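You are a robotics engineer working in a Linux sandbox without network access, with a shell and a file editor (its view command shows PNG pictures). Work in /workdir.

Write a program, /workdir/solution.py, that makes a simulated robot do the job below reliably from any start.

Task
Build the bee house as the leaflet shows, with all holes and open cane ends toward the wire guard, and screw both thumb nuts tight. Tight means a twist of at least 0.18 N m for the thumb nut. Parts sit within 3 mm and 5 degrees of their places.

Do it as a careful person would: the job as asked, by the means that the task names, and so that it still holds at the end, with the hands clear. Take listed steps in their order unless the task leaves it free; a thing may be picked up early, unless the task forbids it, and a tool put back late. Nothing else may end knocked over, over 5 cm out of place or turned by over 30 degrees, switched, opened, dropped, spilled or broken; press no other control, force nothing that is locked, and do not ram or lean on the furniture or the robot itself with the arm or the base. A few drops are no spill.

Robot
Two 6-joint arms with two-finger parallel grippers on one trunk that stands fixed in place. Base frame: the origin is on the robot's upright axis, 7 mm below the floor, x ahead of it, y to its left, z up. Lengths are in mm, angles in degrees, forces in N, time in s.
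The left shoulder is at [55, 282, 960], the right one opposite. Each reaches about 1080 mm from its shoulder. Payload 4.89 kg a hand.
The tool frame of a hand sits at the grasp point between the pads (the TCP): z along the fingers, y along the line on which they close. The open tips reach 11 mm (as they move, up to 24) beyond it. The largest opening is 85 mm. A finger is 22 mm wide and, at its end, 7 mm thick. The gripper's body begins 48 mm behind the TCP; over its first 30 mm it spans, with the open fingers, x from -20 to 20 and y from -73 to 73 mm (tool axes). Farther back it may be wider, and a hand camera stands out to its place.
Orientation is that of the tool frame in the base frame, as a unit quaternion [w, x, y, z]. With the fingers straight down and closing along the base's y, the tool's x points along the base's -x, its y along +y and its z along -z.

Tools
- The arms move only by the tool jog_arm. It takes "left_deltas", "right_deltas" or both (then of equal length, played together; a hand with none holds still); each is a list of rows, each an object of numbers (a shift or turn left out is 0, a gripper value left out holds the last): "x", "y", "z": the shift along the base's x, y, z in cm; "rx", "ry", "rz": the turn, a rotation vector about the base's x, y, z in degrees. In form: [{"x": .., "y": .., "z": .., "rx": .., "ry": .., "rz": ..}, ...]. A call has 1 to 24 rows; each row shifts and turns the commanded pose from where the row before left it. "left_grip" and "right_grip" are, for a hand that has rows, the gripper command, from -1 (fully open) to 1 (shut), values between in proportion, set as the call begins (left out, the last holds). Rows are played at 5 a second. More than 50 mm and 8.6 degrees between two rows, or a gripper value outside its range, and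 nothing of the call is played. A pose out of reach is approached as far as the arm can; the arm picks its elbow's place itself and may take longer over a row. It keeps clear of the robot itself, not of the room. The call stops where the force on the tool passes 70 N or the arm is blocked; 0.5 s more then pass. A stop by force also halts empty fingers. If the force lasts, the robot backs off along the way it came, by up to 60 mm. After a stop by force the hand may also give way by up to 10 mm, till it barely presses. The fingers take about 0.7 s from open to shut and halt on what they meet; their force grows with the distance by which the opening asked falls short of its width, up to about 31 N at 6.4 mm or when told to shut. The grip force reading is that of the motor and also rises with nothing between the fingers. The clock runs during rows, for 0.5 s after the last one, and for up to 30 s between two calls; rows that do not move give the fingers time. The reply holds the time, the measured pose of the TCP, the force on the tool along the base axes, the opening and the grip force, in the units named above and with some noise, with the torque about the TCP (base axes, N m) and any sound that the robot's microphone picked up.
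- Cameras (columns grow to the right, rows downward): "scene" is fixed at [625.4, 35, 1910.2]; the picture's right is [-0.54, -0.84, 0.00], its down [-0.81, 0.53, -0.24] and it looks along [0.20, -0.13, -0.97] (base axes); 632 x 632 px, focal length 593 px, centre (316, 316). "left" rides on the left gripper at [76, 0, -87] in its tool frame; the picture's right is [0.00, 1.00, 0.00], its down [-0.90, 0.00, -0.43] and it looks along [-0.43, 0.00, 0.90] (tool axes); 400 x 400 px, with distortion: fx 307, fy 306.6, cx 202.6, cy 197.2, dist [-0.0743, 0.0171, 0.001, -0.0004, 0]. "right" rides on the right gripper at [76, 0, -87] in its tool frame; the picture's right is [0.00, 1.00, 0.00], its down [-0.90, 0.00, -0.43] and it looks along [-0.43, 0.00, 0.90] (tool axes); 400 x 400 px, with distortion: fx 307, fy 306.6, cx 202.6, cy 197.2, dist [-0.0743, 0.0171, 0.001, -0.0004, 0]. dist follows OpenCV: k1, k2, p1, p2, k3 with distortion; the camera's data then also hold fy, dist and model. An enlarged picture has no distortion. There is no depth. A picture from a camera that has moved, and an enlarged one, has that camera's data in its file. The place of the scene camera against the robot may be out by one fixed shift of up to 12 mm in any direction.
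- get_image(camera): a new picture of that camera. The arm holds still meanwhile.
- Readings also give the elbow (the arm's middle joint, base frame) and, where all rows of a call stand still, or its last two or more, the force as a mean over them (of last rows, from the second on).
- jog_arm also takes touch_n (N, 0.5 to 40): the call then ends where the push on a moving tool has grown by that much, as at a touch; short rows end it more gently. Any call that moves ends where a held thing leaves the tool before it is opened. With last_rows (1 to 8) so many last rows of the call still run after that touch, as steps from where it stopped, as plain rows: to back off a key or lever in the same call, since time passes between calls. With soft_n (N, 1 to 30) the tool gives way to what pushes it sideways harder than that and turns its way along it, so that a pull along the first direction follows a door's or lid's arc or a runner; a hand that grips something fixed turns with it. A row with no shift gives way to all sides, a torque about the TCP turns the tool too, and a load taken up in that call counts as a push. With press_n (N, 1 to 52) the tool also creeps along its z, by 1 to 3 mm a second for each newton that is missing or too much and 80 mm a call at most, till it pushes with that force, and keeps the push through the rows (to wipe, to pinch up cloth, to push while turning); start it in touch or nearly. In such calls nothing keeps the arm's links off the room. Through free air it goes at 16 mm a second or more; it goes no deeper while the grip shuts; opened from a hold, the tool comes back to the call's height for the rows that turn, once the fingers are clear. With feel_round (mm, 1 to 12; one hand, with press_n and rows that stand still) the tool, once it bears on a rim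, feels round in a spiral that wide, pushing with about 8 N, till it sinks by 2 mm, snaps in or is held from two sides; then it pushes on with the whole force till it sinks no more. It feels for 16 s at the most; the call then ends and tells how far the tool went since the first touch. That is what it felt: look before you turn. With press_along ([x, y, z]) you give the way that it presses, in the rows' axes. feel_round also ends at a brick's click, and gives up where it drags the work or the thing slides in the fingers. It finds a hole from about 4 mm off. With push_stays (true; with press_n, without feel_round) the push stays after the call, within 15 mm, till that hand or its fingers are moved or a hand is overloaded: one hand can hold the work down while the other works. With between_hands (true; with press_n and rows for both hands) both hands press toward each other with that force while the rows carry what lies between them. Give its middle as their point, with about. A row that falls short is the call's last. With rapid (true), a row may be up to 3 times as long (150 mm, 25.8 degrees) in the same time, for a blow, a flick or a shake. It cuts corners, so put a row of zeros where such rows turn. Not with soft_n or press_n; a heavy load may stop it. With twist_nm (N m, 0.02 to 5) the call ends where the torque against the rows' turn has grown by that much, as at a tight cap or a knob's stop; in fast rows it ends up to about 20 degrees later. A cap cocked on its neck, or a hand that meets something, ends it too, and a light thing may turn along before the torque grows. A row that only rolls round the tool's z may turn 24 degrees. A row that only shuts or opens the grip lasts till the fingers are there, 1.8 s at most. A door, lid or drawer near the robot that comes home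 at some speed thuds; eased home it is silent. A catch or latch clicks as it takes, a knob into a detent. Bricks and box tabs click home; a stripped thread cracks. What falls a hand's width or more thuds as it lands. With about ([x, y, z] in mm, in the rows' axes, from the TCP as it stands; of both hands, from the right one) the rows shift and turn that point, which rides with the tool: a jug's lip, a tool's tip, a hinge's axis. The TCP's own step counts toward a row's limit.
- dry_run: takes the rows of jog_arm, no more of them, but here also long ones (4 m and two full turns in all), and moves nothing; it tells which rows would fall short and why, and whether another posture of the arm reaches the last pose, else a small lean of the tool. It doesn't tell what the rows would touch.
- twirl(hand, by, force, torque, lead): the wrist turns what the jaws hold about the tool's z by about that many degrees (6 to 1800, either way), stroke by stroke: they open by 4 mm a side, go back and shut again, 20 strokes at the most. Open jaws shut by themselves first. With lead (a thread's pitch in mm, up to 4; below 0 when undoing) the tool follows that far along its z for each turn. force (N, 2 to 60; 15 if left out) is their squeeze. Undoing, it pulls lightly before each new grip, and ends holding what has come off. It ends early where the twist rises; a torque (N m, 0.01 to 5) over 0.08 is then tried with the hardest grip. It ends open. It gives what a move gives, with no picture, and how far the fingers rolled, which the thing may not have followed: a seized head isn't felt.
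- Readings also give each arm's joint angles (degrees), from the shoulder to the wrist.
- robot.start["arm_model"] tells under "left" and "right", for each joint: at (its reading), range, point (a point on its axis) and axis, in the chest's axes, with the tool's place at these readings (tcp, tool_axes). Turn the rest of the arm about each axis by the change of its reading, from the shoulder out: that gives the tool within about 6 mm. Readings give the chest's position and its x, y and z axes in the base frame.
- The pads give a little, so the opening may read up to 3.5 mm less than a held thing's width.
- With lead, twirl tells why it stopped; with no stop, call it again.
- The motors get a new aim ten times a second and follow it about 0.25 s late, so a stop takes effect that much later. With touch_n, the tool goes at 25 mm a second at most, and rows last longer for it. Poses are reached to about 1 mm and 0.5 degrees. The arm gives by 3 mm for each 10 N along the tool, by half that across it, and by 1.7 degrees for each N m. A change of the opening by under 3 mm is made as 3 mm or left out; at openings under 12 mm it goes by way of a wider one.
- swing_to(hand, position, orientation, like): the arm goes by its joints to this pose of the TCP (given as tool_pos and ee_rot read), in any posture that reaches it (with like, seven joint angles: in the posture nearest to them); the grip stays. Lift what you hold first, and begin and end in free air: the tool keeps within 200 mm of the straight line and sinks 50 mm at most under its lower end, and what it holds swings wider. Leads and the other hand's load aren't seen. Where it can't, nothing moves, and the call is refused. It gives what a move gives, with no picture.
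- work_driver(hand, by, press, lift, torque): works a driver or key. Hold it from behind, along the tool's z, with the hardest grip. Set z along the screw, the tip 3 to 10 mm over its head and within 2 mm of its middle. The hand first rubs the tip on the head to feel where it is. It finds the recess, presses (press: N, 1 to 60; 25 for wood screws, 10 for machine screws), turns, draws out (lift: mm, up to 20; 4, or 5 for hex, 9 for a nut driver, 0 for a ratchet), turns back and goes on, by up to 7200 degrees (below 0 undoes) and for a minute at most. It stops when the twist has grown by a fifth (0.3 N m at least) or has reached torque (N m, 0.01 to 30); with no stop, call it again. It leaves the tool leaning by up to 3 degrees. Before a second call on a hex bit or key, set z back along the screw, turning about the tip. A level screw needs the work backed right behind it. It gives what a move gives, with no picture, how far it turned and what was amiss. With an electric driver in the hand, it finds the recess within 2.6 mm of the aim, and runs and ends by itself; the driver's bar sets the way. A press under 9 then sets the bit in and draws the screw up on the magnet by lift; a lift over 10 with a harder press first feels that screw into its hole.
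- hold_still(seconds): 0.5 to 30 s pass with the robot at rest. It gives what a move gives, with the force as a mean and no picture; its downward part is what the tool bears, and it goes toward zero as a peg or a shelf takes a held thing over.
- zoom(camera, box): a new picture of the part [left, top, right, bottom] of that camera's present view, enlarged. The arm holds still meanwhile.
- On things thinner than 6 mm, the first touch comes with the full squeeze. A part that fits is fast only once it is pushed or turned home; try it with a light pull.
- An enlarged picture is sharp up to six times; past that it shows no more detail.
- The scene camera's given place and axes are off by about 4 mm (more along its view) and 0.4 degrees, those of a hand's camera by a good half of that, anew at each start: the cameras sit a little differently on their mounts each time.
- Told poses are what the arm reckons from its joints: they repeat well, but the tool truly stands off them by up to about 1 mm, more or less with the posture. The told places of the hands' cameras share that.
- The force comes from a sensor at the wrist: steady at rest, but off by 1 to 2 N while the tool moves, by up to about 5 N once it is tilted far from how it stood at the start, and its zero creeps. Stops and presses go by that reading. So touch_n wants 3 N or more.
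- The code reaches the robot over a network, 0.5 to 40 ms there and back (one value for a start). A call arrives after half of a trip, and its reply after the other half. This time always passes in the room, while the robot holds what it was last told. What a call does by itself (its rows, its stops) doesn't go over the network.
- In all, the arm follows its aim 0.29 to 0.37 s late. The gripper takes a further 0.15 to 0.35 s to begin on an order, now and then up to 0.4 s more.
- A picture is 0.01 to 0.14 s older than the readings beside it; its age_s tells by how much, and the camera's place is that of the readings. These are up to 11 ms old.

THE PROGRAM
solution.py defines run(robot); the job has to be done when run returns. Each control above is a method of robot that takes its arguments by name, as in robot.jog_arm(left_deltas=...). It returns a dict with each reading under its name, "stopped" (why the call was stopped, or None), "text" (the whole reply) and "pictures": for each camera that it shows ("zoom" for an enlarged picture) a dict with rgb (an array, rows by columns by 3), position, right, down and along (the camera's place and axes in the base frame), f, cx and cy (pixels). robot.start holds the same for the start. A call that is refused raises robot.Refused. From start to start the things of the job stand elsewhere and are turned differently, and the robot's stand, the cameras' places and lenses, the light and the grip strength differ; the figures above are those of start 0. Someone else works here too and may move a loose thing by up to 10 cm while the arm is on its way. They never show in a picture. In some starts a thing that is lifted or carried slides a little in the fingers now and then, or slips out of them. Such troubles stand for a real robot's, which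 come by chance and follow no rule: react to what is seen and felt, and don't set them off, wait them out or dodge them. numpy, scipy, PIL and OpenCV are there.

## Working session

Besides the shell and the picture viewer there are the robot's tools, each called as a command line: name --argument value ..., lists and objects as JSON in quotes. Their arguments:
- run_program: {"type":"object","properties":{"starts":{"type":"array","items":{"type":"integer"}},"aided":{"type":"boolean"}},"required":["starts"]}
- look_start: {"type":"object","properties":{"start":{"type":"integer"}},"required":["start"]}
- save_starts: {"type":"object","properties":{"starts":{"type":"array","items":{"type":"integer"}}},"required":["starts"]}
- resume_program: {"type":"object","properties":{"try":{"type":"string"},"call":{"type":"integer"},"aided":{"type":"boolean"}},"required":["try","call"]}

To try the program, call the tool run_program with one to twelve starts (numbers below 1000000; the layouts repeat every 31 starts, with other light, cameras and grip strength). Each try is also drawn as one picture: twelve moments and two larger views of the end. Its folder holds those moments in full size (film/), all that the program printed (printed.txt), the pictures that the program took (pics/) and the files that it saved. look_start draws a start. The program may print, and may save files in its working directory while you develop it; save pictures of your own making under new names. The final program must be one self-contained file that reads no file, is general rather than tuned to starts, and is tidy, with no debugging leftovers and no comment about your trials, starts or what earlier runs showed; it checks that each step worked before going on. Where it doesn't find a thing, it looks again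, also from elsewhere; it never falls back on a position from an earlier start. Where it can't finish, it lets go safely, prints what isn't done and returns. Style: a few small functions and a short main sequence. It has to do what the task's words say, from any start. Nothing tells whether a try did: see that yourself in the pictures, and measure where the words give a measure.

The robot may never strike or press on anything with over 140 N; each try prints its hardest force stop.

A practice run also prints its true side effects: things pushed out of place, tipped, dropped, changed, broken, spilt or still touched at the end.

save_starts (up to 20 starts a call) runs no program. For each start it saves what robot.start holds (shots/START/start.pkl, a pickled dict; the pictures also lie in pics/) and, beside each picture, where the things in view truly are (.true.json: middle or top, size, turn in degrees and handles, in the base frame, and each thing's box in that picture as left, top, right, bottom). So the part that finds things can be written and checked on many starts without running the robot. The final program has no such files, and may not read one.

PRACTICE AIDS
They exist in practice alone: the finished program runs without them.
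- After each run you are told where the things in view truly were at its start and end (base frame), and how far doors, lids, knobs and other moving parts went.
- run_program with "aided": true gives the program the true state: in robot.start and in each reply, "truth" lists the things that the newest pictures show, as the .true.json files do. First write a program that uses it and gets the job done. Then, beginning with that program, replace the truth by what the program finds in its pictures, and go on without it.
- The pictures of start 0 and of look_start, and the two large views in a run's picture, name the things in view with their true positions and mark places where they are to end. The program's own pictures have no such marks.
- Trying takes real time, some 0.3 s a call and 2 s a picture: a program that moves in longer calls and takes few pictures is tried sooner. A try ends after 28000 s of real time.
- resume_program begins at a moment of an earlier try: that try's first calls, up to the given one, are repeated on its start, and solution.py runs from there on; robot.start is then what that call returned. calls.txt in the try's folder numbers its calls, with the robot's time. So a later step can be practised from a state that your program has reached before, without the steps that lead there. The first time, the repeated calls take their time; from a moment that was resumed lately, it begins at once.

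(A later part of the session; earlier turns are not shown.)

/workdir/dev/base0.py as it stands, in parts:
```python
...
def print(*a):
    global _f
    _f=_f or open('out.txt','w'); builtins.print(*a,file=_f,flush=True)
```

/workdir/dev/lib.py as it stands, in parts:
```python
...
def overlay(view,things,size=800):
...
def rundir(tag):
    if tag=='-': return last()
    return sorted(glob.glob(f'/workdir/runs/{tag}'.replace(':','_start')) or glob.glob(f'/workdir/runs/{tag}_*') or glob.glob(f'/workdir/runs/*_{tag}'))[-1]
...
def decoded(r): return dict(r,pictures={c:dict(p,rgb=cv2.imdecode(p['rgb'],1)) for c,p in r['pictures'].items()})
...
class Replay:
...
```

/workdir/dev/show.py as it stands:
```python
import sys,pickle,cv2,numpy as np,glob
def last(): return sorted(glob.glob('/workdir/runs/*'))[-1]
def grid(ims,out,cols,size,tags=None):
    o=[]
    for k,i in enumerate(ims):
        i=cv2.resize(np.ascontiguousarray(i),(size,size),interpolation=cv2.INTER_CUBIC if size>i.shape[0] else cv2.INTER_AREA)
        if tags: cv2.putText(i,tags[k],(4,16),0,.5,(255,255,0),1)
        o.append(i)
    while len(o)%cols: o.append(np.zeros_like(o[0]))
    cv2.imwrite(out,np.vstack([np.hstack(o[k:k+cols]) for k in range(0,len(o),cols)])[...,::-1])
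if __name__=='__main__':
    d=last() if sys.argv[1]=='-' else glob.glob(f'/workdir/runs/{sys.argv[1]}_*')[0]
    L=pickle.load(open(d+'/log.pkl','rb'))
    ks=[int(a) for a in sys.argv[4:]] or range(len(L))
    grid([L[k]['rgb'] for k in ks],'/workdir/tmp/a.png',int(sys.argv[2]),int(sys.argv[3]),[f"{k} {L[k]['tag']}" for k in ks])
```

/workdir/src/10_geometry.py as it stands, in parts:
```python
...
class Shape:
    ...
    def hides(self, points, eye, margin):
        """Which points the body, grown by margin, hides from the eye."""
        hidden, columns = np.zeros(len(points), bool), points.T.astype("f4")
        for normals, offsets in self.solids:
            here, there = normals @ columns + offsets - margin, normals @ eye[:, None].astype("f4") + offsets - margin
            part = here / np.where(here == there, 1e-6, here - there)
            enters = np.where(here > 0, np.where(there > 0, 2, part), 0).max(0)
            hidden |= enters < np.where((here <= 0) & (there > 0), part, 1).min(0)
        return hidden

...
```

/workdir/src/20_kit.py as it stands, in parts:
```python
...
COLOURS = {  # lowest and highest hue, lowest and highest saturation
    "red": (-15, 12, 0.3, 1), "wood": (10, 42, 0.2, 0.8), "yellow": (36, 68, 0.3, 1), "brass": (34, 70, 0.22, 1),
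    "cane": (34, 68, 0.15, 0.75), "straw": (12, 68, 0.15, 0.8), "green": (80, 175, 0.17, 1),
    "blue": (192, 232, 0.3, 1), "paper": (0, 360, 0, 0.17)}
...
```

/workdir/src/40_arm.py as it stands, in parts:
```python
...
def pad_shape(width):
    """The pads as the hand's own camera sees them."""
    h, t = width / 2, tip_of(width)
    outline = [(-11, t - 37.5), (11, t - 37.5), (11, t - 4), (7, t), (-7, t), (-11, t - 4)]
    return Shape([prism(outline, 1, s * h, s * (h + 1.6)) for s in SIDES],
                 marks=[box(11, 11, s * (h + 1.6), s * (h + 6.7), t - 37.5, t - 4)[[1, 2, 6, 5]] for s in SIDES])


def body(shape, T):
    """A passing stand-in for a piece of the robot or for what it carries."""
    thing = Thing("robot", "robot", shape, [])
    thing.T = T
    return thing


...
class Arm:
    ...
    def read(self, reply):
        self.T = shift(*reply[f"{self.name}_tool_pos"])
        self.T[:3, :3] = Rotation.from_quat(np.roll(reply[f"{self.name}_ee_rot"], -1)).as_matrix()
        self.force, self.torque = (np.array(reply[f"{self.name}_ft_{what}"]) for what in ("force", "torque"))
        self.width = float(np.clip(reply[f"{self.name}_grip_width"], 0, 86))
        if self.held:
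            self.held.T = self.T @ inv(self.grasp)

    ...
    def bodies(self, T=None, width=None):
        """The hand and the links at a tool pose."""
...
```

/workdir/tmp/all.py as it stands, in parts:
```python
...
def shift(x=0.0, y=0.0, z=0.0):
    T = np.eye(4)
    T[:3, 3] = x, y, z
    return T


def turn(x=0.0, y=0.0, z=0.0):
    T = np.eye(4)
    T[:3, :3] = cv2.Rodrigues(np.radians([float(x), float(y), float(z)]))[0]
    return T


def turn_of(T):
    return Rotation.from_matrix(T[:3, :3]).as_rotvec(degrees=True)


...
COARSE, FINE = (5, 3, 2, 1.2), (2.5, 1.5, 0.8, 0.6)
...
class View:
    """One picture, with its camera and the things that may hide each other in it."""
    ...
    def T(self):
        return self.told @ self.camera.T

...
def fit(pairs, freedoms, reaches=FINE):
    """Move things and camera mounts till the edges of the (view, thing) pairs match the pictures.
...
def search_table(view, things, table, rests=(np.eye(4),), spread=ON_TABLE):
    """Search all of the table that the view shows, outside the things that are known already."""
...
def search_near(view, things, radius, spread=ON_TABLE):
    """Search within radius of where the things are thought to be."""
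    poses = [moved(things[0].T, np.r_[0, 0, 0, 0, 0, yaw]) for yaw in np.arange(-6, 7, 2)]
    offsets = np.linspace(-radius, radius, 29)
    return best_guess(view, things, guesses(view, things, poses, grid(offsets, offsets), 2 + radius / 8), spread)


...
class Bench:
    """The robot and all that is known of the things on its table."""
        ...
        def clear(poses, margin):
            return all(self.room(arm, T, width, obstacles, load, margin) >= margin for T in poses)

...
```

run_program --starts '[31,32,33,34,35,36,37,38,39,40,41,42]' --aided true

```text
start 31: the program ran to its end; ended at 174 s after 79 calls; force stops 0; side effects: none; picture: runs/011_start31/film.png
truly, at the start (base frame, mm): bee house floor middle [912.0, -150.0, 831.0], turned 90.0 degrees; nest tray middle [867.0, 122.0, 765.0], turned -86.0 degrees; drilled block middle [727.0, -415.0, 760.0], turned -97.0 degrees; drilled block middle [700.0, -532.0, 760.0], turned -97.0 degrees; nest tray middle [1042.0, 167.0, 758.0], turned 1.0 degrees; thick bamboo cane middle [725.0, -81.0, 757.0], turned -86.0 degrees; thick bamboo cane middle [729.0, -147.0, 757.0], turned -86.0 degrees; thick bamboo cane middle [733.0, -213.0, 757.0], turned 94.0 degrees; thick bamboo cane middle [737.0, -282.0, 757.0], turned -86.0 degrees; nest tray middle [735.0, 101.0, 755.0], turned -84.0 degrees; thin bamboo cane middle [723.0, -51.0, 755.0], turned -86.0 degrees; thin bamboo cane middle [727.0, -117.0, 755.0], turned 94.0 degrees; thin bamboo cane middle [731.0, -183.0, 755.0], turned -86.0 degrees; thin bamboo cane middle [735.0, -249.0, 755.0], turned -86.0 degrees; thin bamboo cane middle [739.0, -315.0, 755.0], turned -86.0 degrees; back panel middle [953.0, 354.0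, 804.0], turned 27.0 degrees
truly, at the end (base frame, mm): bee house floor middle [912.0, -150.0, 831.0], turned 90.0 degrees; nest tray middle [867.0, 122.0, 765.0], turned -86.0 degrees; drilled block middle [727.0, -415.0, 760.0], turned -97.0 degrees; drilled block middle [700.0, -532.0, 760.0], turned -97.0 degrees; nest tray middle [1042.0, 167.0, 758.0], turned 1.0 degrees; thick bamboo cane middle [725.0, -81.0, 757.0], turned -86.0 degrees; thick bamboo cane middle [729.0, -147.0, 757.0], turned -86.0 degrees; thick bamboo cane middle [733.0, -213.0, 757.0], turned 94.0 degrees; thick bamboo cane middle [737.0, -282.0, 757.0], turned -86.0 degrees; nest tray middle [735.0, 101.0, 755.0], turned -84.0 degrees; thin bamboo cane middle [723.0, -51.0, 755.0], turned -86.0 degrees; thin bamboo cane middle [727.0, -117.0, 755.0], turned 94.0 degrees; thin bamboo cane middle [731.0, -183.0, 755.0], turned -86.0 degrees; thin bamboo cane middle [735.0, -249.0, 755.0], turned -86.0 degrees; thin bamboo cane middle [739.0, -315.0, 755.0], turned -86.0 degrees; back panel middle [953.0, 354.0, 804.0], turned 27.0 degrees
real 275 s, cpu 35 s, calls 79

start 32: the program ran to its end; ended at 146 s after 65 calls; force stops 0; side effects: none; picture: runs/011_start32/film.png
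truly, at the start (base frame, mm): bee house floor middle [908.0, -198.0, 824.0], turned 6.0 degrees; nest tray middle [825.0, 41.0, 758.0], turned -94.0 degrees; drilled block middle [665.0, -461.0, 753.0], turned -173.0 degrees; drilled block middle [871.0, -658.0, 753.0], turned -141.0 degrees; nest tray middle [977.0, 79.0, 751.0], turned -94.0 degrees; thick bamboo cane middle [699.0, -134.0, 751.0], turned -93.0 degrees; thick bamboo cane middle [695.0, -200.0, 751.0], turned -93.0 degrees; thick bamboo cane middle [691.0, -266.0, 751.0], turned 87.0 degrees; thick bamboo cane middle [687.0, -335.0, 751.0], turned -93.0 degrees; nest tray middle [690.0, 41.0, 748.0], turned -86.0 degrees; thin bamboo cane middle [701.0, -104.0, 748.0], turned -93.0 degrees; thin bamboo cane middle [697.0, -170.0, 748.0], turned 87.0 degrees; thin bamboo cane middle [693.0, -236.0, 748.0], turned -93.0 degrees; thin bamboo cane middle [689.0, -302.0, 748.0], turned -93.0 degrees; thin bamboo cane middle [685.0, -368.0, 748.0], turned -93.0 degrees; back panel middle [786.0, 253.0, 797.0], turned -9.0 degrees
truly, at the end (base frame, mm): bee house floor middle [908.0, -198.0, 824.0], turned 6.0 degrees; nest tray middle [825.0, 41.0, 758.0], turned -94.0 degrees; drilled block middle [665.0, -461.0, 753.0], turned -173.0 degrees; drilled block middle [871.0, -658.0, 753.0], turned -141.0 degrees; nest tray middle [977.0, 79.0, 751.0], turned -94.0 degrees; thick bamboo cane middle [699.0, -134.0, 751.0], turned -93.0 degrees; thick bamboo cane middle [695.0, -200.0, 751.0], turned -93.0 degrees; thick bamboo cane middle [691.0, -266.0, 751.0], turned 87.0 degrees; thick bamboo cane middle [687.0, -335.0, 751.0], turned -93.0 degrees; nest tray middle [690.0, 41.0, 748.0], turned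 -86.0 degrees; thin bamboo cane middle [701.0, -104.0, 748.0], turned -93.0 degrees; thin bamboo cane middle [697.0, -170.0, 748.0], turned 87.0 degrees; thin bamboo cane middle [693.0, -236.0, 748.0], turned -93.0 degrees; thin bamboo cane middle [689.0, -302.0, 748.0], turned -93.0 degrees; thin bamboo cane middle [685.0, -368.0, 748.0], turned -93.0 degrees; back panel middle [786.0, 253.0, 797.0], turned -9.0 degrees
Traceback (most recent call last):
  File "solution.py", line 867, in run
    try: _run(_Rec(robot))
         ~~~~^^^^^^^^^^^^^
  File "solution.py", line 838, in run
    v = b.view_from_hand(t, b.arms, lambda s: 3 * min(abs(s @ t.T[:3, 1]), .65 if t.kind == 'block' or t is b.stand else .4 if t.kind == 'tray' else 0), 35)
  File "solution.py", line 806, in view_from_hand
    raise Trouble(f"no hand can get a view of the {thing.name}")
<run_path>.Trouble: no hand can get a view of the cane rack

real 322 s, cpu 63 s, calls 65

start 33: the program ran to its end; ended at 153 s after 74 calls; force stops 0; side effects: none; picture: runs/011_start33/film.png
truly, at the start (base frame, mm): bee house floor middle [881.0, -168.0, 825.0], turned -95.0 degrees; nest tray middle [834.0, 157.0, 758.0], turned -97.0 degrees; drilled block middle [674.0, -352.0, 753.0], turned 98.0 degrees; drilled block middle [674.0, -459.0, 753.0], turned -70.0 degrees; nest tray middle [977.0, 156.0, 751.0], turned -93.0 degrees; thick bamboo cane middle [718.0, -35.0, 751.0], turned -90.0 degrees; thick bamboo cane middle [718.0, -101.0, 751.0], turned -90.0 degrees; thick bamboo cane middle [718.0, -167.0, 751.0], turned 90.0 degrees; thick bamboo cane middle [719.0, -237.0, 751.0], turned -90.0 degrees; nest tray middle [697.0, 148.0, 748.0], turned -92.0 degrees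; thin bamboo cane middle [718.0, -5.0, 748.0], turned -90.0 degrees; thin bamboo cane middle [718.0, -71.0, 748.0], turned 90.0 degrees; thin bamboo cane middle [718.0, -137.0, 748.0], turned -90.0 degrees; thin bamboo cane middle [719.0, -203.0, 748.0], turned -90.0 degrees; thin bamboo cane middle [719.0, -269.0, 748.0], turned -90.0 degrees; back panel middle [835.0, 370.0, 797.0], turned 5.0 degrees
truly, at the end (base frame, mm): bee house floor middle [881.0, -168.0, 825.0], turned -95.0 degrees; nest tray middle [834.0, 157.0, 758.0], turned -97.0 degrees; drilled block middle [674.0, -352.0, 753.0], turned 98.0 degrees; drilled block middle [674.0, -459.0, 753.0], turned -70.0 degrees; nest tray middle [977.0, 156.0, 751.0], turned -93.0 degrees; thick bamboo cane middle [718.0, -35.0, 751.0], turned -90.0 degrees; thick bamboo cane middle [718.0, -101.0, 751.0], turned -90.0 degrees; thick bamboo cane middle [718.0, -167.0, 751.0], turned 90.0 degrees; thick bamboo cane middle [719.0, -237.0, 751.0], turned -90.0 degrees; nest tray middle [697.0, 148.0, 748.0], turned -92.0 degrees; thin bamboo cane middle [718.0, -5.0, 748.0], turned -90.0 degrees; thin bamboo cane middle [718.0, -71.0, 748.0], turned 90.0 degrees; thin bamboo cane middle [718.0, -137.0, 748.0], turned -90.0 degrees; thin bamboo cane middle [719.0, -203.0, 748.0], turned -90.0 degrees; thin bamboo cane middle [719.0, -269.0, 748.0], turned -90.0 degrees; back panel middle [835.0, 370.0, 797.0], turned 5.0 degrees
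real 219 s, cpu 22 s, calls 74

start 34: the program ran to its end; ended at 166 s after 75 calls; force stops 0; side effects: none; picture: runs/011_start34/film.png
truly, at the start (base frame, mm): bee house floor middle [883.0, 127.0, 828.0], turned -177.0 degrees; nest tray middle [757.0, 327.0, 761.0], turned -74.0 degrees; drilled block middle [725.0, -173.0, 756.0], turned -85.0 degrees; drilled block middle [750.0, -313.0, 756.0], turned -119.0 degrees; nest tray middle [911.0, 370.0, 754.0], turned -75.0 degrees; thick bamboo cane middle [675.0, 123.0, 754.0], turned -81.0 degrees; thick bamboo cane middle [686.0, 58.0, 754.0], turned -81.0 degrees; thick bamboo cane middle [696.0, -7.0, 754.0], turned 99.0 degrees; thick bamboo cane middle [707.0, -76.0, 754.0], turned -81.0 degrees; nest tray middle [632.0, 297.0, 752.0], turned -78.0 degrees; thin bamboo cane middle [671.0, 153.0, 752.0], turned -81.0 degrees; thin bamboo cane middle [681.0, 88.0, 752.0], turned 99.0 degrees; thin bamboo cane middle [691.0, 23.0, 752.0], turned -81.0 degrees; thin bamboo cane middle [702.0, -42.0, 752.0], turned -81.0 degrees; thin bamboo cane middle [712.0, -107.0, 752.0], turned -81.0 degrees; back panel middle [777.0, 572.0, 800.0], turned 1.0 degrees
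truly, at the end (base frame, mm): bee house floor middle [883.0, 127.0, 828.0], turned -177.0 degrees; nest tray middle [757.0, 327.0, 761.0], turned -74.0 degrees; drilled block middle [725.0, -173.0, 756.0], turned -85.0 degrees; drilled block middle [750.0, -313.0, 756.0], turned -119.0 degrees; nest tray middle [911.0, 370.0, 754.0], turned -75.0 degrees; thick bamboo cane middle [675.0, 123.0, 754.0], turned -81.0 degrees; thick bamboo cane middle [686.0, 58.0, 754.0], turned -81.0 degrees; thick bamboo cane middle [696.0, -7.0, 754.0], turned 99.0 degrees; thick bamboo cane middle [707.0, -76.0, 754.0], turned -81.0 degrees; nest tray middle [632.0, 297.0, 752.0], turned -78.0 degrees; thin bamboo cane middle [671.0, 153.0, 752.0], turned -81.0 degrees; thin bamboo cane middle [681.0, 88.0, 752.0], turned 99.0 degrees; thin bamboo cane middle [691.0, 23.0, 752.0], turned -81.0 degrees; thin bamboo cane middle [702.0, -42.0, 752.0], turned -81.0 degrees; thin bamboo cane middle [712.0, -107.0, 752.0], turned -81.0 degrees; back panel middle [777.0, 572.0, 800.0], turned 1.0 degrees
real 307 s, cpu 57 s, calls 75

start 35: the program ran to its end; ended at 165 s after 76 calls; force stops 0; side effects: none; picture: runs/011_start35/film.png
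truly, at the start (base frame, mm): bee house floor middle [942.0, -41.0, 838.0], turned -106.0 degrees; nest tray middle [815.0, 242.0, 771.0], turned -79.0 degrees; drilled block middle [847.0, -290.0, 766.0], turned -79.0 degrees; drilled block middle [828.0, -385.0, 766.0], turned -90.0 degrees; nest tray middle [940.0, 291.0, 764.0], turned -69.0 degrees; thick bamboo cane middle [726.0, 32.0, 764.0], turned -79.0 degrees; thick bamboo cane middle [739.0, -32.0, 764.0], turned -79.0 degrees; thick bamboo cane middle [751.0, -97.0, 764.0], turned 101.0 degrees; thick bamboo cane middle [764.0, -165.0, 764.0], turned -79.0 degrees; nest tray middle [668.0, 210.0, 761.0], turned -77.0 degrees; thin bamboo cane middle [721.0, 62.0, 761.0], turned -79.0 degrees; thin bamboo cane middle [733.0, -3.0, 761.0], turned 101.0 degrees; thin bamboo cane middle [746.0, -67.0, 761.0], turned -79.0 degrees; thin bamboo cane middle [758.0, -132.0, 761.0], turned -79.0 degrees; thin bamboo cane middle [771.0, -197.0, 761.0], turned -79.0 degrees; back panel middle [681.0, 429.0, 810.0], turned 0.0 degrees
truly, at the end (base frame, mm): bee house floor middle [942.0, -41.0, 838.0], turned -106.0 degrees; nest tray middle [815.0, 242.0, 771.0], turned -79.0 degrees; drilled block middle [847.0, -290.0, 766.0], turned -79.0 degrees; drilled block middle [828.0, -385.0, 766.0], turned -90.0 degrees; nest tray middle [940.0, 291.0, 764.0], turned -69.0 degrees; thick bamboo cane middle [726.0, 32.0, 764.0], turned -79.0 degrees; thick bamboo cane middle [739.0, -32.0, 764.0], turned -79.0 degrees; thick bamboo cane middle [751.0, -97.0, 764.0], turned 101.0 degrees; thick bamboo cane middle [764.0, -165.0, 764.0], turned -79.0 degrees; nest tray middle [668.0, 210.0, 761.0], turned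 -77.0 degrees; thin bamboo cane middle [721.0, 62.0, 761.0], turned -79.0 degrees; thin bamboo cane middle [733.0, -3.0, 761.0], turned 101.0 degrees; thin bamboo cane middle [746.0, -67.0, 761.0], turned -79.0 degrees; thin bamboo cane middle [758.0, -132.0, 761.0], turned -79.0 degrees; thin bamboo cane middle [771.0, -197.0, 761.0], turned -79.0 degrees; back panel middle [681.0, 429.0, 810.0], turned 0.0 degrees
real 255 s, cpu 29 s, calls 76

start 36: the program ran to its end; ended at 188 s after 81 calls; force stops 0; side effects: none; picture: runs/011_start36/film.png
truly, at the start (base frame, mm): bee house floor middle [895.0, -198.0, 828.0], turned -81.0 degrees; nest tray middle [823.0, 43.0, 761.0], turned -85.0 degrees; drilled block middle [723.0, -451.0, 756.0], turned -71.0 degrees; drilled block middle [725.0, -564.0, 756.0], turned 18.0 degrees; nest tray middle [977.0, 80.0, 754.0], turned -100.0 degrees; thick bamboo cane middle [686.0, -122.0, 754.0], turned -83.0 degrees; thick bamboo cane middle [694.0, -187.0, 754.0], turned -83.0 degrees; thick bamboo cane middle [702.0, -253.0, 754.0], turned 97.0 degrees; thick bamboo cane middle [710.0, -322.0, 754.0], turned -83.0 degrees; nest tray middle [686.0, 77.0, 752.0], turned -87.0 degrees; thin bamboo cane middle [682.0, -92.0, 752.0], turned -83.0 degrees; thin bamboo cane middle [690.0, -157.0, 752.0], turned 97.0 degrees; thin bamboo cane middle [698.0, -223.0, 752.0], turned -83.0 degrees; thin bamboo cane middle [706.0, -288.0, 752.0], turned -83.0 degrees; thin bamboo cane middle [714.0, -354.0, 752.0], turned -83.0 degrees; back panel middle [970.0, 275.0, 801.0], turned 7.0 degrees
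truly, at the end (base frame, mm): bee house floor middle [895.0, -198.0, 828.0], turned -81.0 degrees; nest tray middle [823.0, 43.0, 761.0], turned -85.0 degrees; drilled block middle [723.0, -451.0, 756.0], turned -71.0 degrees; drilled block middle [725.0, -564.0, 756.0], turned 18.0 degrees; nest tray middle [977.0, 80.0, 754.0], turned -100.0 degrees; thick bamboo cane middle [686.0, -122.0, 754.0], turned -83.0 degrees; thick bamboo cane middle [694.0, -187.0, 754.0], turned -83.0 degrees; thick bamboo cane middle [702.0, -253.0, 754.0], turned 97.0 degrees; thick bamboo cane middle [710.0, -322.0, 754.0], turned -83.0 degrees; nest tray middle [686.0, 77.0, 752.0], turned -87.0 degrees; thin bamboo cane middle [682.0, -92.0, 752.0], turned -83.0 degrees; thin bamboo cane middle [690.0, -157.0, 752.0], turned 97.0 degrees; thin bamboo cane middle [698.0, -223.0, 752.0], turned -83.0 degrees; thin bamboo cane middle [706.0, -288.0, 752.0], turned -83.0 degrees; thin bamboo cane middle [714.0, -354.0, 752.0], turned -83.0 degrees; back panel middle [970.0, 275.0, 801.0], turned 7.0 degrees
real 303 s, cpu 42 s, calls 81

start 37: the program ran to its end; ended at 174 s after 79 calls; force stops 0; side effects: none; picture: runs/011_start37/film.png
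truly, at the start (base frame, mm): bee house floor middle [841.0, -300.0, 821.0], turned 88.0 degrees; nest tray middle [831.0, 30.0, 755.0], turned -100.0 degrees; drilled block middle [606.0, -431.0, 750.0], turned 83.0 degrees; drilled block middle [595.0, -547.0, 750.0], turned 101.0 degrees; nest tray middle [991.0, 15.0, 748.0], turned -90.0 degrees; thick bamboo cane middle [662.0, -122.0, 748.0], turned -97.0 degrees; thick bamboo cane middle [653.0, -188.0, 748.0], turned -97.0 degrees; thick bamboo cane middle [645.0, -253.0, 748.0], turned 83.0 degrees; thick bamboo cane middle [637.0, -322.0, 748.0], turned -97.0 degrees; nest tray middle [705.0, 43.0, 745.0], turned -100.0 degrees; thin bamboo cane middle [665.0, -92.0, 745.0], turned -97.0 degrees; thin bamboo cane middle [657.0, -158.0, 745.0], turned 83.0 degrees; thin bamboo cane middle [649.0, -223.0, 745.0], turned -97.0 degrees; thin bamboo cane middle [641.0, -289.0, 745.0], turned -97.0 degrees; thin bamboo cane middle [633.0, -354.0, 745.0], turned -97.0 degrees; back panel middle [911.0, 247.0, 794.0], turned -26.0 degrees
truly, at the end (base frame, mm): bee house floor middle [841.0, -300.0, 821.0], turned 88.0 degrees; nest tray middle [831.0, 30.0, 755.0], turned -100.0 degrees; drilled block middle [606.0, -431.0, 750.0], turned 83.0 degrees; drilled block middle [595.0, -547.0, 750.0], turned 101.0 degrees; nest tray middle [991.0, 15.0, 748.0], turned -90.0 degrees; thick bamboo cane middle [662.0, -122.0, 748.0], turned -97.0 degrees; thick bamboo cane middle [653.0, -188.0, 748.0], turned -97.0 degrees; thick bamboo cane middle [645.0, -253.0, 748.0], turned 83.0 degrees; thick bamboo cane middle [637.0, -322.0, 748.0], turned -97.0 degrees; nest tray middle [705.0, 43.0, 745.0], turned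 -100.0 degrees; thin bamboo cane middle [665.0, -92.0, 745.0], turned -97.0 degrees; thin bamboo cane middle [657.0, -158.0, 745.0], turned 83.0 degrees; thin bamboo cane middle [649.0, -223.0, 745.0], turned -97.0 degrees; thin bamboo cane middle [641.0, -289.0, 745.0], turned -97.0 degrees; thin bamboo cane middle [633.0, -354.0, 745.0], turned -97.0 degrees; back panel middle [911.0, 247.0, 794.0], turned -26.0 degrees
real 278 s, cpu 37 s, calls 79

start 38: the program ran to its end; ended at 174 s after 78 calls; force stops 0; side effects: none; picture: runs/011_start38/film.png
truly, at the start (base frame, mm): bee house floor middle [896.0, -34.0, 823.0], turned 94.0 degrees; nest tray middle [808.0, 194.0, 756.0], turned -84.0 degrees; drilled block middle [877.0, -548.0, 751.0], turned 23.0 degrees; drilled block middle [738.0, -403.0, 751.0], turned -131.0 degrees; nest tray middle [954.0, 211.0, 749.0], turned -84.0 degrees; thick bamboo cane middle [687.0, -4.0, 749.0], turned -81.0 degrees; thick bamboo cane middle [698.0, -69.0, 749.0], turned -81.0 degrees; thick bamboo cane middle [708.0, -134.0, 749.0], turned 99.0 degrees; thick bamboo cane middle [719.0, -203.0, 749.0], turned -81.0 degrees; nest tray middle [685.0, 200.0, 747.0], turned -82.0 degrees; thin bamboo cane middle [682.0, 26.0, 747.0], turned -81.0 degrees; thin bamboo cane middle [693.0, -39.0, 747.0], turned 99.0 degrees; thin bamboo cane middle [703.0, -104.0, 747.0], turned -81.0 degrees; thin bamboo cane middle [714.0, -170.0, 747.0], turned -81.0 degrees; thin bamboo cane middle [724.0, -235.0, 747.0], turned -81.0 degrees; back panel middle [940.0, 417.0, 796.0], turned -7.0 degrees
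truly, at the end (base frame, mm): bee house floor middle [896.0, -34.0, 823.0], turned 94.0 degrees; nest tray middle [808.0, 194.0, 756.0], turned -84.0 degrees; drilled block middle [877.0, -548.0, 751.0], turned 23.0 degrees; drilled block middle [738.0, -403.0, 751.0], turned -131.0 degrees; nest tray middle [954.0, 211.0, 749.0], turned -84.0 degrees; thick bamboo cane middle [687.0, -4.0, 749.0], turned -81.0 degrees; thick bamboo cane middle [698.0, -69.0, 749.0], turned -81.0 degrees; thick bamboo cane middle [708.0, -134.0, 749.0], turned 99.0 degrees; thick bamboo cane middle [719.0, -203.0, 749.0], turned -81.0 degrees; nest tray middle [685.0, 200.0, 747.0], turned -82.0 degrees; thin bamboo cane middle [682.0, 26.0, 747.0], turned -81.0 degrees; thin bamboo cane middle [693.0, -39.0, 747.0], turned 99.0 degrees; thin bamboo cane middle [703.0, -104.0, 747.0], turned -81.0 degrees; thin bamboo cane middle [714.0, -170.0, 747.0], turned -81.0 degrees; thin bamboo cane middle [724.0, -235.0, 747.0], turned -81.0 degrees; back panel middle [940.0, 417.0, 796.0], turned -7.0 degrees
real 282 s, cpu 39 s, calls 78

start 39: the program ran to its end; ended at 174 s after 76 calls; force stops 0; side effects: none; picture: runs/011_start39/film.png
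truly, at the start (base frame, mm): bee house floor middle [920.0, -38.0, 833.0], turned -67.0 degrees; nest tray middle [831.0, 208.0, 767.0], turned -82.0 degrees; drilled block middle [800.0, -416.0, 762.0], turned 55.0 degrees; drilled block middle [873.0, -544.0, 762.0], turned -139.0 degrees; nest tray middle [962.0, 247.0, 760.0], turned -81.0 degrees; thick bamboo cane middle [731.0, -50.0, 759.0], turned -86.0 degrees; thick bamboo cane middle [735.0, -116.0, 759.0], turned -86.0 degrees; thick bamboo cane middle [740.0, -181.0, 759.0], turned 94.0 degrees; thick bamboo cane middle [745.0, -251.0, 759.0], turned -86.0 degrees; nest tray middle [696.0, 172.0, 757.0], turned -75.0 degrees; thin bamboo cane middle [729.0, -20.0, 757.0], turned -86.0 degrees; thin bamboo cane middle [733.0, -85.0, 757.0], turned 94.0 degrees; thin bamboo cane middle [738.0, -151.0, 757.0], turned -86.0 degrees; thin bamboo cane middle [742.0, -217.0, 757.0], turned -86.0 degrees; thin bamboo cane middle [747.0, -283.0, 757.0], turned -86.0 degrees; back panel middle [761.0, 397.0, 806.0], turned 14.0 degrees
truly, at the end (base frame, mm): bee house floor middle [920.0, -38.0, 833.0], turned -67.0 degrees; nest tray middle [831.0, 208.0, 767.0], turned -82.0 degrees; drilled block middle [800.0, -416.0, 762.0], turned 55.0 degrees; drilled block middle [873.0, -544.0, 762.0], turned -139.0 degrees; nest tray middle [962.0, 247.0, 760.0], turned -81.0 degrees; thick bamboo cane middle [731.0, -50.0, 759.0], turned -86.0 degrees; thick bamboo cane middle [735.0, -116.0, 759.0], turned -86.0 degrees; thick bamboo cane middle [740.0, -181.0, 759.0], turned 94.0 degrees; thick bamboo cane middle [745.0, -251.0, 759.0], turned -86.0 degrees; nest tray middle [696.0, 172.0, 757.0], turned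 -75.0 degrees; thin bamboo cane middle [729.0, -20.0, 757.0], turned -86.0 degrees; thin bamboo cane middle [733.0, -85.0, 757.0], turned 94.0 degrees; thin bamboo cane middle [738.0, -151.0, 757.0], turned -86.0 degrees; thin bamboo cane middle [742.0, -217.0, 757.0], turned -86.0 degrees; thin bamboo cane middle [747.0, -283.0, 757.0], turned -86.0 degrees; back panel middle [761.0, 397.0, 806.0], turned 14.0 degrees
real 332 s, cpu 75 s, calls 76

start 40: the program ran to its end; ended at 161 s after 77 calls; force stops 0; side effects: none; picture: runs/011_start40/film.png
truly, at the start (base frame, mm): bee house floor middle [904.0, -1.0, 836.0], turned -78.0 degrees; nest tray middle [800.0, 231.0, 769.0], turned -74.0 degrees; drilled block middle [1032.0, -460.0, 764.0], turned -25.0 degrees; drilled block middle [833.0, -405.0, 764.0], turned -46.0 degrees; nest tray middle [938.0, 261.0, 762.0], turned -79.0 degrees; thick bamboo cane middle [733.0, 17.0, 762.0], turned -78.0 degrees; thick bamboo cane middle [747.0, -47.0, 762.0], turned -78.0 degrees; thick bamboo cane middle [761.0, -112.0, 762.0], turned 102.0 degrees; thick bamboo cane middle [776.0, -179.0, 762.0], turned -78.0 degrees; nest tray middle [665.0, 205.0, 760.0], turned -75.0 degrees; thin bamboo cane middle [727.0, 47.0, 760.0], turned -78.0 degrees; thin bamboo cane middle [741.0, -18.0, 760.0], turned 102.0 degrees; thin bamboo cane middle [755.0, -82.0, 760.0], turned -78.0 degrees; thin bamboo cane middle [769.0, -147.0, 760.0], turned -78.0 degrees; thin bamboo cane middle [783.0, -211.0, 760.0], turned -78.0 degrees; back panel middle [818.0, 468.0, 808.0], turned -5.0 degrees
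truly, at the end (base frame, mm): bee house floor middle [904.0, -1.0, 836.0], turned -78.0 degrees; nest tray middle [800.0, 231.0, 769.0], turned -74.0 degrees; drilled block middle [1032.0, -460.0, 764.0], turned -25.0 degrees; drilled block middle [833.0, -405.0, 764.0], turned -46.0 degrees; nest tray middle [938.0, 261.0, 762.0], turned -79.0 degrees; thick bamboo cane middle [733.0, 17.0, 762.0], turned -78.0 degrees; thick bamboo cane middle [747.0, -47.0, 762.0], turned -78.0 degrees; thick bamboo cane middle [761.0, -112.0, 762.0], turned 102.0 degrees; thick bamboo cane middle [776.0, -179.0, 762.0], turned -78.0 degrees; nest tray middle [665.0, 205.0, 760.0], turned -75.0 degrees; thin bamboo cane middle [727.0, 47.0, 760.0], turned -78.0 degrees; thin bamboo cane middle [741.0, -18.0, 760.0], turned 102.0 degrees; thin bamboo cane middle [755.0, -82.0, 760.0], turned -78.0 degrees; thin bamboo cane middle [769.0, -147.0, 760.0], turned -78.0 degrees; thin bamboo cane middle [783.0, -211.0, 760.0], turned -78.0 degrees; back panel middle [818.0, 468.0, 808.0], turned -5.0 degrees
real 205 s, cpu 22 s, calls 77

start 41: the program ran to its end; ended at 173 s after 77 calls; force stops 0; side effects: none; picture: runs/011_start41/film.png
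truly, at the start (base frame, mm): bee house floor middle [915.0, -6.0, 831.0], turned -78.0 degrees; nest tray middle [788.0, 242.0, 765.0], turned -89.0 degrees; drilled block middle [730.0, -313.0, 760.0], turned 91.0 degrees; drilled block middle [767.0, -445.0, 760.0], turned 131.0 degrees; nest tray middle [955.0, 281.0, 758.0], turned -73.0 degrees; thick bamboo cane middle [759.0, 0.0, 758.0], turned -85.0 degrees; thick bamboo cane middle [765.0, -66.0, 758.0], turned -85.0 degrees; thick bamboo cane middle [771.0, -132.0, 758.0], turned 95.0 degrees; thick bamboo cane middle [777.0, -201.0, 758.0], turned -85.0 degrees; nest tray middle [656.0, 181.0, 755.0], turned -81.0 degrees; thin bamboo cane middle [757.0, 30.0, 755.0], turned -85.0 degrees; thin bamboo cane middle [763.0, -36.0, 755.0], turned 95.0 degrees; thin bamboo cane middle [768.0, -102.0, 755.0], turned -85.0 degrees; thin bamboo cane middle [774.0, -167.0, 755.0], turned -85.0 degrees; thin bamboo cane middle [780.0, -233.0, 755.0], turned -85.0 degrees; back panel middle [729.0, 446.0, 804.0], turned 17.0 degrees
truly, at the end (base frame, mm): bee house floor middle [915.0, -6.0, 831.0], turned -78.0 degrees; nest tray middle [788.0, 242.0, 765.0], turned -89.0 degrees; drilled block middle [730.0, -313.0, 760.0], turned 91.0 degrees; drilled block middle [767.0, -445.0, 760.0], turned 131.0 degrees; nest tray middle [955.0, 281.0, 758.0], turned -73.0 degrees; thick bamboo cane middle [759.0, 0.0, 758.0], turned -85.0 degrees; thick bamboo cane middle [765.0, -66.0, 758.0], turned -85.0 degrees; thick bamboo cane middle [771.0, -132.0, 758.0], turned 95.0 degrees; thick bamboo cane middle [777.0, -201.0, 758.0], turned -85.0 degrees; nest tray middle [656.0, 181.0, 755.0], turned -81.0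 degrees; thin bamboo cane middle [757.0, 30.0, 755.0], turned -85.0 degrees; thin bamboo cane middle [763.0, -36.0, 755.0], turned 95.0 degrees; thin bamboo cane middle [768.0, -102.0, 755.0], turned -85.0 degrees; thin bamboo cane middle [774.0, -167.0, 755.0], turned -85.0 degrees; thin bamboo cane middle [780.0, -233.0, 755.0], turned -85.0 degrees; back panel middle [729.0, 446.0, 804.0], turned 17.0 degrees
real 273 s, cpu 35 s, calls 77

start 42: the program ran to its end; ended at 153 s after 75 calls; force stops 0; side effects: none; picture: runs/011_start42/film.png
truly, at the start (base frame, mm): bee house floor middle [865.0, -114.0, 837.0], turned -84.0 degrees; nest tray middle [795.0, 132.0, 770.0], turned -83.0 degrees; drilled block middle [750.0, -415.0, 765.0], turned -164.0 degrees; drilled block middle [779.0, -655.0, 765.0], turned -164.0 degrees; nest tray middle [932.0, 133.0, 763.0], turned 87.0 degrees; thick bamboo cane middle [708.0, -62.0, 763.0], turned -95.0 degrees; thick bamboo cane middle [702.0, -128.0, 763.0], turned -95.0 degrees; thick bamboo cane middle [696.0, -194.0, 763.0], turned 85.0 degrees; thick bamboo cane middle [689.0, -263.0, 763.0], turned -95.0 degrees; nest tray middle [668.0, 175.0, 760.0], turned 92.0 degrees; thin bamboo cane middle [711.0, -32.0, 760.0], turned -95.0 degrees; thin bamboo cane middle [705.0, -98.0, 760.0], turned 85.0 degrees; thin bamboo cane middle [698.0, -164.0, 760.0], turned -95.0 degrees; thin bamboo cane middle [692.0, -229.0, 760.0], turned -95.0 degrees; thin bamboo cane middle [686.0, -295.0, 760.0], turned -95.0 degrees; back panel middle [864.0, 370.0, 809.0], turned 15.0 degrees
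truly, at the end (base frame, mm): bee house floor middle [865.0, -114.0, 837.0], turned -84.0 degrees; nest tray middle [795.0, 132.0, 770.0], turned -83.0 degrees; drilled block middle [750.0, -415.0, 765.0], turned -164.0 degrees; drilled block middle [779.0, -655.0, 765.0], turned -164.0 degrees; nest tray middle [932.0, 133.0, 763.0], turned 87.0 degrees; thick bamboo cane middle [708.0, -62.0, 763.0], turned -95.0 degrees; thick bamboo cane middle [702.0, -128.0, 763.0], turned -95.0 degrees; thick bamboo cane middle [696.0, -194.0, 763.0], turned 85.0 degrees; thick bamboo cane middle [689.0, -263.0, 763.0], turned -95.0 degrees; nest tray middle [668.0, 175.0, 760.0], turned 92.0 degrees; thin bamboo cane middle [711.0, -32.0, 760.0], turned -95.0 degrees; thin bamboo cane middle [705.0, -98.0, 760.0], turned 85.0 degrees; thin bamboo cane middle [698.0, -164.0, 760.0], turned -95.0 degrees; thin bamboo cane middle [692.0, -229.0, 760.0], turned -95.0 degrees; thin bamboo cane middle [686.0, -295.0, 760.0], turned -95.0 degrees; back panel middle [864.0, 370.0, 809.0], turned 15.0 degrees
real 219 s, cpu 22 s, calls 75
```

```bash
cd /workdir && export OMP_NUM_THREADS=1 OPENBLAS_NUM_THREADS=1 && for d in runs/011_*; do head -12 $d/out.txt | awk '{for(i=3;i<=NF;i++) if ($i ~ /^0\.[0-9]/) {printf "%.2f ", $i; break}} END {print ""}'; done; cat >> dev/lib.py <<'E'
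def all_views(tag,only=None):
    r=Replay(tag); b=Bench(r); out=[]; TR=[]
    for i,(n,k,rep) in enumerate(r.L):
        for x in rep.get('truth') or []:
            if not any(y['name']==x['name'] and y['centre']==x['centre'] for y in TR): TR.append(x)
        if 'left_tool_pos' in rep:
            for a in b.arms: a.read(rep)
        if n=='zoom' and (only is None or i in only):
            cam={'scene':b.scene,'left':b.arms[0].camera,'right':b.arms[1].camera}[k['camera']]
            v=View(decoded(rep)['pictures']['zoom'],cam,b.things+[x for a in b.arms for x in a.bodies()]); v.i=i
            if cam.arm: v.tool,v.w=cam.arm.T,cam.arm.width
            out.append(v)
    return b,out,TR
def vec(T): return np.r_[T[:3,3],turn_of(T)]
E
cat > tmp/cal.py <<'E'
import sys; sys.path.insert(0,'dev')
from lib import *
COLOURS_=dict(COLOURS); COLOURS.clear(); COLOURS['any']=(0,360,0,1); COLOURS.update(COLOURS_)
ims=[]
for s in eval(sys.argv[1]):
    tag=f'011:{s}'; b,V,TR=all_views(tag)
    txt=open(rundir(tag)+'/out.txt').read().split('\n')
    tz=np.median([x['foot_top_z'][0] for x in TR if x['name']=='nest tray'])
    for k,arm in enumerate(b.arms):
        W=V[13+7*k:20+7*k]; refs=[W[0],*W[4:]]; pads=W[1:4]
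        ln=[l for l in txt if 'ref '+arm.name in l][0]; ref=[t for t in b.things if ' '+t.name+' [' in ln][0]
        for t in b.things: t.T=None
        ref.T=np.eye(4); search_table(V[0],[ref],740)
        cam=arm.camera
        res=[]
        for flip in (0,180):
            ref.T=ref.T@turn(z=flip); m=search_near(refs[0],[ref],35,np.array([8,8,10,.001,.001,6])); res.append((m,ref.T))
        ref.T=max(res,key=lambda x:x[0])[1]
        F=[([cam],None,np.array([3,3,3,.3,.3,.3])),([ref],shift(*ref.middle),np.array([8,8,10,.001,.001,6]))]
        h=fit([(v,ref) for v in refs],F,COARSE+FINE)
        mount=lambda:vec(cam.fixing@cam.T@inv(cam.fixing))
        A=mount(); z1=ref.T[2,3]-tz
        P=[]
        for v in pads:
            v.things=[]; P.append((v,body(pad_shape(v.w),v.tool)))
        keep=cam.T
        h2=fit(P,[([cam],None,np.array([3,3,3,.001,.001,.001]))],(1.0,.6,.4)); B=mount()
        ims.append(overlay(P[0][0],[P[0][1]],400))
        print(s,arm.name[0],ref.name[:5],'%.2f %.2f hits %.2f'%(res[0][0],res[1][0],h.mean()),A,'z %.1f'%z1,'| pads %.2f'%h2.mean(),(B-A)[:3],[v.w for v in pads],flush=True)
tiles(ims,f'tmp/{sys.argv[2]}.png',4,400)
E
python tmp/cal.py "range(31,37)" a > tmp/o1 2>&1 & python tmp/cal.py "range(37,43)" b > tmp/o2 2>&1; wait; cat tmp/o1 tmp/o2
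```

```text
0.67 0.84 0.74 0.64 0.78 0.81 0.41 0.48 0.82 0.81 0.82 0.78 
0.33 0.96 0.82 0.89 0.87 0.88 0.00 0.80 0.85 0.90 0.72 0.70 
0.49 0.97 0.83 0.91 0.90 0.46 0.43 0.55 0.79 0.52 0.73 0.66 
0.49 0.89 0.76 0.87 0.86 0.95 0.37 0.63 0.82 0.75 0.74 0.70 
0.53 0.86 0.77 0.84 0.84 0.77 0.33 0.76 0.76 0.76 0.70 0.77 
0.49 0.98 0.81 0.91 0.86 0.83 0.39 0.63 0.94 0.77 0.72 0.71 
0.59 0.96 0.78 0.84 0.82 0.91 0.37 0.90 0.93 0.88 0.73 0.71 
0.61 0.82 0.84 0.91 0.90 0.92 0.37 0.74 0.81 0.76 0.72 0.21 
0.75 0.82 0.74 0.80 0.74 0.68 0.20 0.65 0.77 0.86 0.83 0.83 
0.63 0.94 0.69 0.82 0.73 0.83 0.35 0.80 0.93 0.81 0.22 0.20 
0.71 0.90 0.87 0.84 0.87 0.95 0.44 0.82 0.80 0.64 0.74 0.70 
0.85 0.98 0.83 0.77 0.85 0.91 0.40 0.64 0.84 0.71 0.74 0.73 
31 l blue  0.00 0.00 hits 0.00 [ 0.  0.  0. -0. -0.  0.] z -3.0 | pads 0.33 [-1.02  0.13  1.23] [20.5, 50.5, 85.2]
31 r blue  0.00 0.00 hits 0.00 [ 0.  0.  0.  0.  0. -0.] z -3.0 | pads 0.33 [-0.94  0.46  2.21] [20.5, 50.5, 85.2]
32 l blue  0.00 0.00 hits 0.00 [ 0.  0.  0. -0.  0.  0.] z 4.0 | pads 0.95 [ 0.68 -0.25 -1.35] [19.9, 50.0, 84.8]
32 r blue  0.00 0.00 hits 0.00 [ 0.  0. -0.  0. -0.  0.] z 4.0 | pads 0.75 [0.19 1.15 2.38] [20.4, 50.4, 85.3]
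33 l blue  0.00 0.00 hits 0.00 [ 0.  0.  0.  0.  0. -0.] z 4.0 | pads 0.38 [ 0.04  0.52 -0.02] [20.3, 50.4, 85.0]
33 r floor 0.00 0.00 hits 0.00 [ 0. -0.  0. -0.  0. -0.] z 4.0 | pads 0.40 [ 0.97  0.27 -0.87] [19.6, 50.4, 85.0]
34 l blue  0.00 0.00 hits 0.00 [ 0.  0.  0. -0. -0.  0.] z 1.0 | pads 0.42 [-0.66  0.01 -0.34] [20.4, 50.4, 85.2]
34 r roof 0.00 0.00 hits 0.00 [ 0. -0.  0.  0. -0.  0.] z 1.0 | pads 0.33 [ 0.31 -0.03 -0.09] [20.0, 50.0, 85.2]
35 l blue  0.00 0.00 hits 0.00 [ 0. -0.  0.  0.  0.  0.] z -9.0 | pads 0.38 [ 0.34 -0.01  0.38] [20.0, 49.9, 84.7]
35 r blue  0.00 0.00 hits 0.00 [ 0.  0.  0.  0. -0. -0.] z -9.0 | pads 0.93 [-0.15  1.11 -0.78] [20.0, 49.9, 84.7]
36 l blue  0.00 0.00 hits 0.00 [-0.  0.  0. -0.  0. -0.] z 1.0 | pads 0.48 [-1.95  0.08  1.31] [19.6, 50.8, 85.2]
36 r blue  0.00 0.00 hits 0.00 [ 0.  0.  0.  0.  0. -0.] z 1.0 | pads 0.57 [ 0.36 -0.81 -1.41] [19.6, 50.4, 85.2]
37 l blue  0.00 0.00 hits 0.00 [ 0.  0.  0. -0.  0.  0.] z 7.0 | pads 0.92 [-0.83  0.12  0.98] [20.3, 50.4, 85.3]
37 r floor 0.00 0.00 hits 0.00 [ 0. -0.  0.  0. -0. -0.] z 7.0 | pads 0.93 [ 0.44 -0.23 -3.41] [19.5, 50.4, 85.3]
38 l blue  0.00 0.00 hits 0.00 [ 0.  0.  0. -0. -0.  0.] z 6.0 | pads 0.48 [-1.19  0.49  0.71] [20.4, 50.4, 85.3]
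38 r blue  0.00 0.00 hits 0.00 [ 0.  0.  0. -0. -0.  0.] z 6.0 | pads 0.40 [-0.59  0.21  0.96] [20.4, 50.4, 85.3]
39 l blue  0.00 0.00 hits 0.00 [ 0.  0. -0. -0. -0. -0.] z -5.0 | pads 0.92 [ 1.33 -0.45 -1.23] [20.4, 50.4, 85.2]
39 r blue  0.00 0.00 hits 0.00 [ 0.  0.  0. -0.  0. -0.] z -5.0 | pads 0.57 [-0.19  0.39  0.37] [20.1, 50.1, 85.2]
40 l blue  0.00 0.00 hits 0.00 [ 0.  0.  0. -0. -0.  0.] z -7.0 | pads 0.95 [-1.49 -0.15  0.72] [20.1, 50.0, 84.8]
40 r blue  0.00 0.00 hits 0.00 [ 0. -0.  0.  0. -0. -0.] z -7.0 | pads 0.94 [-1.64 -1.12  4.37] [20.1, 50.0, 84.8]
41 l blue  0.00 0.00 hits 0.00 [-0.  0.  0. -0. -0.  0.] z -3.0 | pads 0.33 [-0.61 -0.06 -0.02] [19.7, 50.5, 85.3]
41 r blue  0.00 0.00 hits 0.00 [ 0.  0.  0. -0.  0. -0.] z -3.0 | pads 0.44 [-0.93  0.61  1.24] [20.3, 50.5, 85.3]
42 l blue  0.00 0.00 hits 0.00 [ 0.  0.  0.  0. -0. -0.] z -8.0 | pads 0.60 [ 0.86 -0.54 -2.69] [19.6, 50.4, 85.2]
42 r floor 0.00 0.00 hits 0.00 [ 0.  0.  0. -0.  0. -0.] z -8.0 | pads 0.39 [-0.24  0.04  0.09] [20.4, 50.4, 85.2]
```

```bash
cd /workdir && export OMP_NUM_THREADS=1 OPENBLAS_NUM_THREADS=1 && sed -i 's/            hidden |= enters < np.where((here <= 0) & (there > 0), part, 1).min(0)/            hidden |= (there > 0).any() \& (enters < np.where((here <= 0) \& (there > 0), part, 1).min(0))/' src/10_geometry.py && grep -n "hidden |=" src/10_geometry.py; python tmp/cal.py "range(31,37)" a > tmp/o1 2>&1 & python tmp/cal.py "range(37,43)" b > tmp/o2 2>&1; wait; cat tmp/o1 tmp/o2; python - <<'E'
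import sys; sys.path.insert(0,'dev')
from lib import *
ims=[]
for s in (32,38,39,40):
    b,V,_=all_views(f'011:{s}',[3,10]); ims.append(V[0].image.astype('u1'))
tiles(ims,'tmp/b.png',2,632)
E
```

```text
140:            hidden |= (there > 0).any() & (enters < np.where((here <= 0) & (there > 0), part, 1).min(0))
31 l blue  0.85 0.66 hits 0.88 [ 1.21 -3.62 -2.37  0.05  0.15 -0.13] z -0.5 | pads 0.96 [ 0.03  0.2  -0.06] [20.5, 50.5, 85.2]
31 r blue  0.82 0.68 hits 0.83 [ 0.56  2.94 -0.11  0.11 -0.06 -0.22] z -0.1 | pads 0.91 [ 0.17 -0.2   0.12] [20.5, 50.5, 85.2]
32 l blue  0.89 0.77 hits 0.87 [ 0.49 -0.08 -1.8   0.14 -0.06 -0.03] z -0.3 | pads 0.95 [ 0.18 -0.16  0.43] [19.9, 50.0, 84.8]
32 r blue  0.87 0.70 hits 0.89 [ 0.12  1.02  3.99 -0.02  0.18 -0.02] z -0.2 | pads 0.96 [0.12 0.14 0.34] [20.4, 50.4, 85.3]
33 l blue  0.83 0.74 hits 0.86 [-1.44  1.73 -1.35 -0.18 -0.06  0.02] z 0.7 | pads 0.91 [ 0.03 -0.1   0.4 ] [20.3, 50.4, 85.0]
33 r floor 0.79 0.80 hits 0.89 [ 1.14  1.66 -5.79 -0.16  0.04 -0.04] z -0.6 | pads 0.93 [-0.08  0.15  0.62] [19.6, 50.4, 85.0]
34 l blue  0.85 0.63 hits 0.86 [-0.53 -2.07  0.05 -0.22 -0.03 -0.12] z 0.3 | pads 0.93 [-0.13  0.45 -0.35] [20.4, 50.4, 85.2]
34 r roof 0.96 0.96 hits 0.94 [ 6.41  0.79 -2.37  0.28  0.06 -0.36] z -0.6 | pads 0.95 [-0.05  0.79 -0.51] [20.0, 50.0, 85.2]
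35 l blue  0.87 0.67 hits 0.89 [ 0.19 -1.41 -3.12  0.14 -0.11  0.  ] z -0.6 | pads 0.95 [ 0.14 -0.2   0.11] [20.0, 49.9, 84.7]
35 r blue  0.85 0.63 hits 0.89 [ 0.09  1.11 -0.26  0.02  0.02  0.08] z -0.4 | pads 0.93 [-0.24  0.01 -0.52] [20.0, 49.9, 84.7]
36 l blue  0.81 0.61 hits 0.61 [ -4.36   0.69 -11.64  -0.07   0.04   0.23] z 16.4 | pads 0.36 [ 0.77 -0.16  0.52] [19.6, 50.8, 85.2]
36 r blue  0.84 0.63 hits 0.88 [ 2.02 -0.98 -2.82  0.17  0.14  0.04] z -0.2 | pads 0.93 [-0.25 -0.39 -0.45] [19.6, 50.4, 85.2]
37 l blue  0.88 0.72 hits 0.87 [-0.93  0.25  1.62  0.22  0.3  -0.18] z -0.6 | pads 0.92 [ 0.07 -0.12 -0.64] [20.3, 50.4, 85.3]
37 r floor 0.84 0.84 hits 0.90 [ 0.2  -0.25 -4.1  -0.03  0.03  0.12] z 0.3 | pads 0.93 [0.23 0.02 0.64] [19.5, 50.4, 85.3]
38 l blue  0.82 0.71 hits 0.85 [-2.57  1.39 -1.7   0.   -0.27  0.21] z 0.4 | pads 0.92 [-0.06 -0.33 -0.37] [20.4, 50.4, 85.3]
38 r blue  0.85 0.63 hits 0.89 [ 2.2   2.23 -1.2  -0.21 -0.08 -0.02] z -0.0 | pads 0.95 [ 0.01 -0.01 -0.88] [20.4, 50.4, 85.3]
39 l blue  0.81 0.58 hits 0.85 [ 1.39 -0.1  -1.08 -0.32  0.07 -0.02] z -0.6 | pads 0.91 [-0.04 -0.36 -0.18] [20.4, 50.4, 85.2]
39 r blue  0.85 0.63 hits 0.89 [-2.1   1.06 -2.44 -0.05 -0.19 -0.1 ] z -0.3 | pads 0.94 [0.14 0.12 0.78] [20.1, 50.1, 85.2]
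40 l blue  0.85 0.62 hits 0.87 [-1.65 -0.27  0.66  0.08  0.18 -0.06] z -0.1 | pads 0.95 [0.19 0.12 0.04] [20.1, 50.0, 84.8]
40 r blue  0.87 0.64 hits 0.82 [-2.11 -1.22 -2.15  0.19 -0.04  0.05] z 6.6 | pads 0.61 [0.47 0.1  0.26] [20.1, 50.0, 84.8]
41 l blue  0.87 0.73 hits 0.87 [ 2.02 -2.27 -0.54  0.11 -0.15 -0.11] z 0.0 | pads 0.93 [-0.05  0.33  0.31] [19.7, 50.5, 85.3]
41 r blue  0.86 0.74 hits 0.56 [-3.1   0.75  1.87 -0.03  0.01 -0.21] z -3.0 | pads 0.91 [-0.53  0.91 -1.96] [20.3, 50.5, 85.3]
42 l blue  0.72 0.87 hits 0.90 [-0.4  -1.17 -0.17  0.09 -0.04  0.08] z -1.0 | pads 0.94 [-0.1  -0.01 -0.36] [19.6, 50.4, 85.2]
42 r floor 0.80 0.80 hits 0.91 [-0.6  -0.86  0.02  0.27  0.38  0.18] z -0.1 | pads 0.95 [ 0.4  -0.7   0.05] [20.4, 50.4, 85.2]
```

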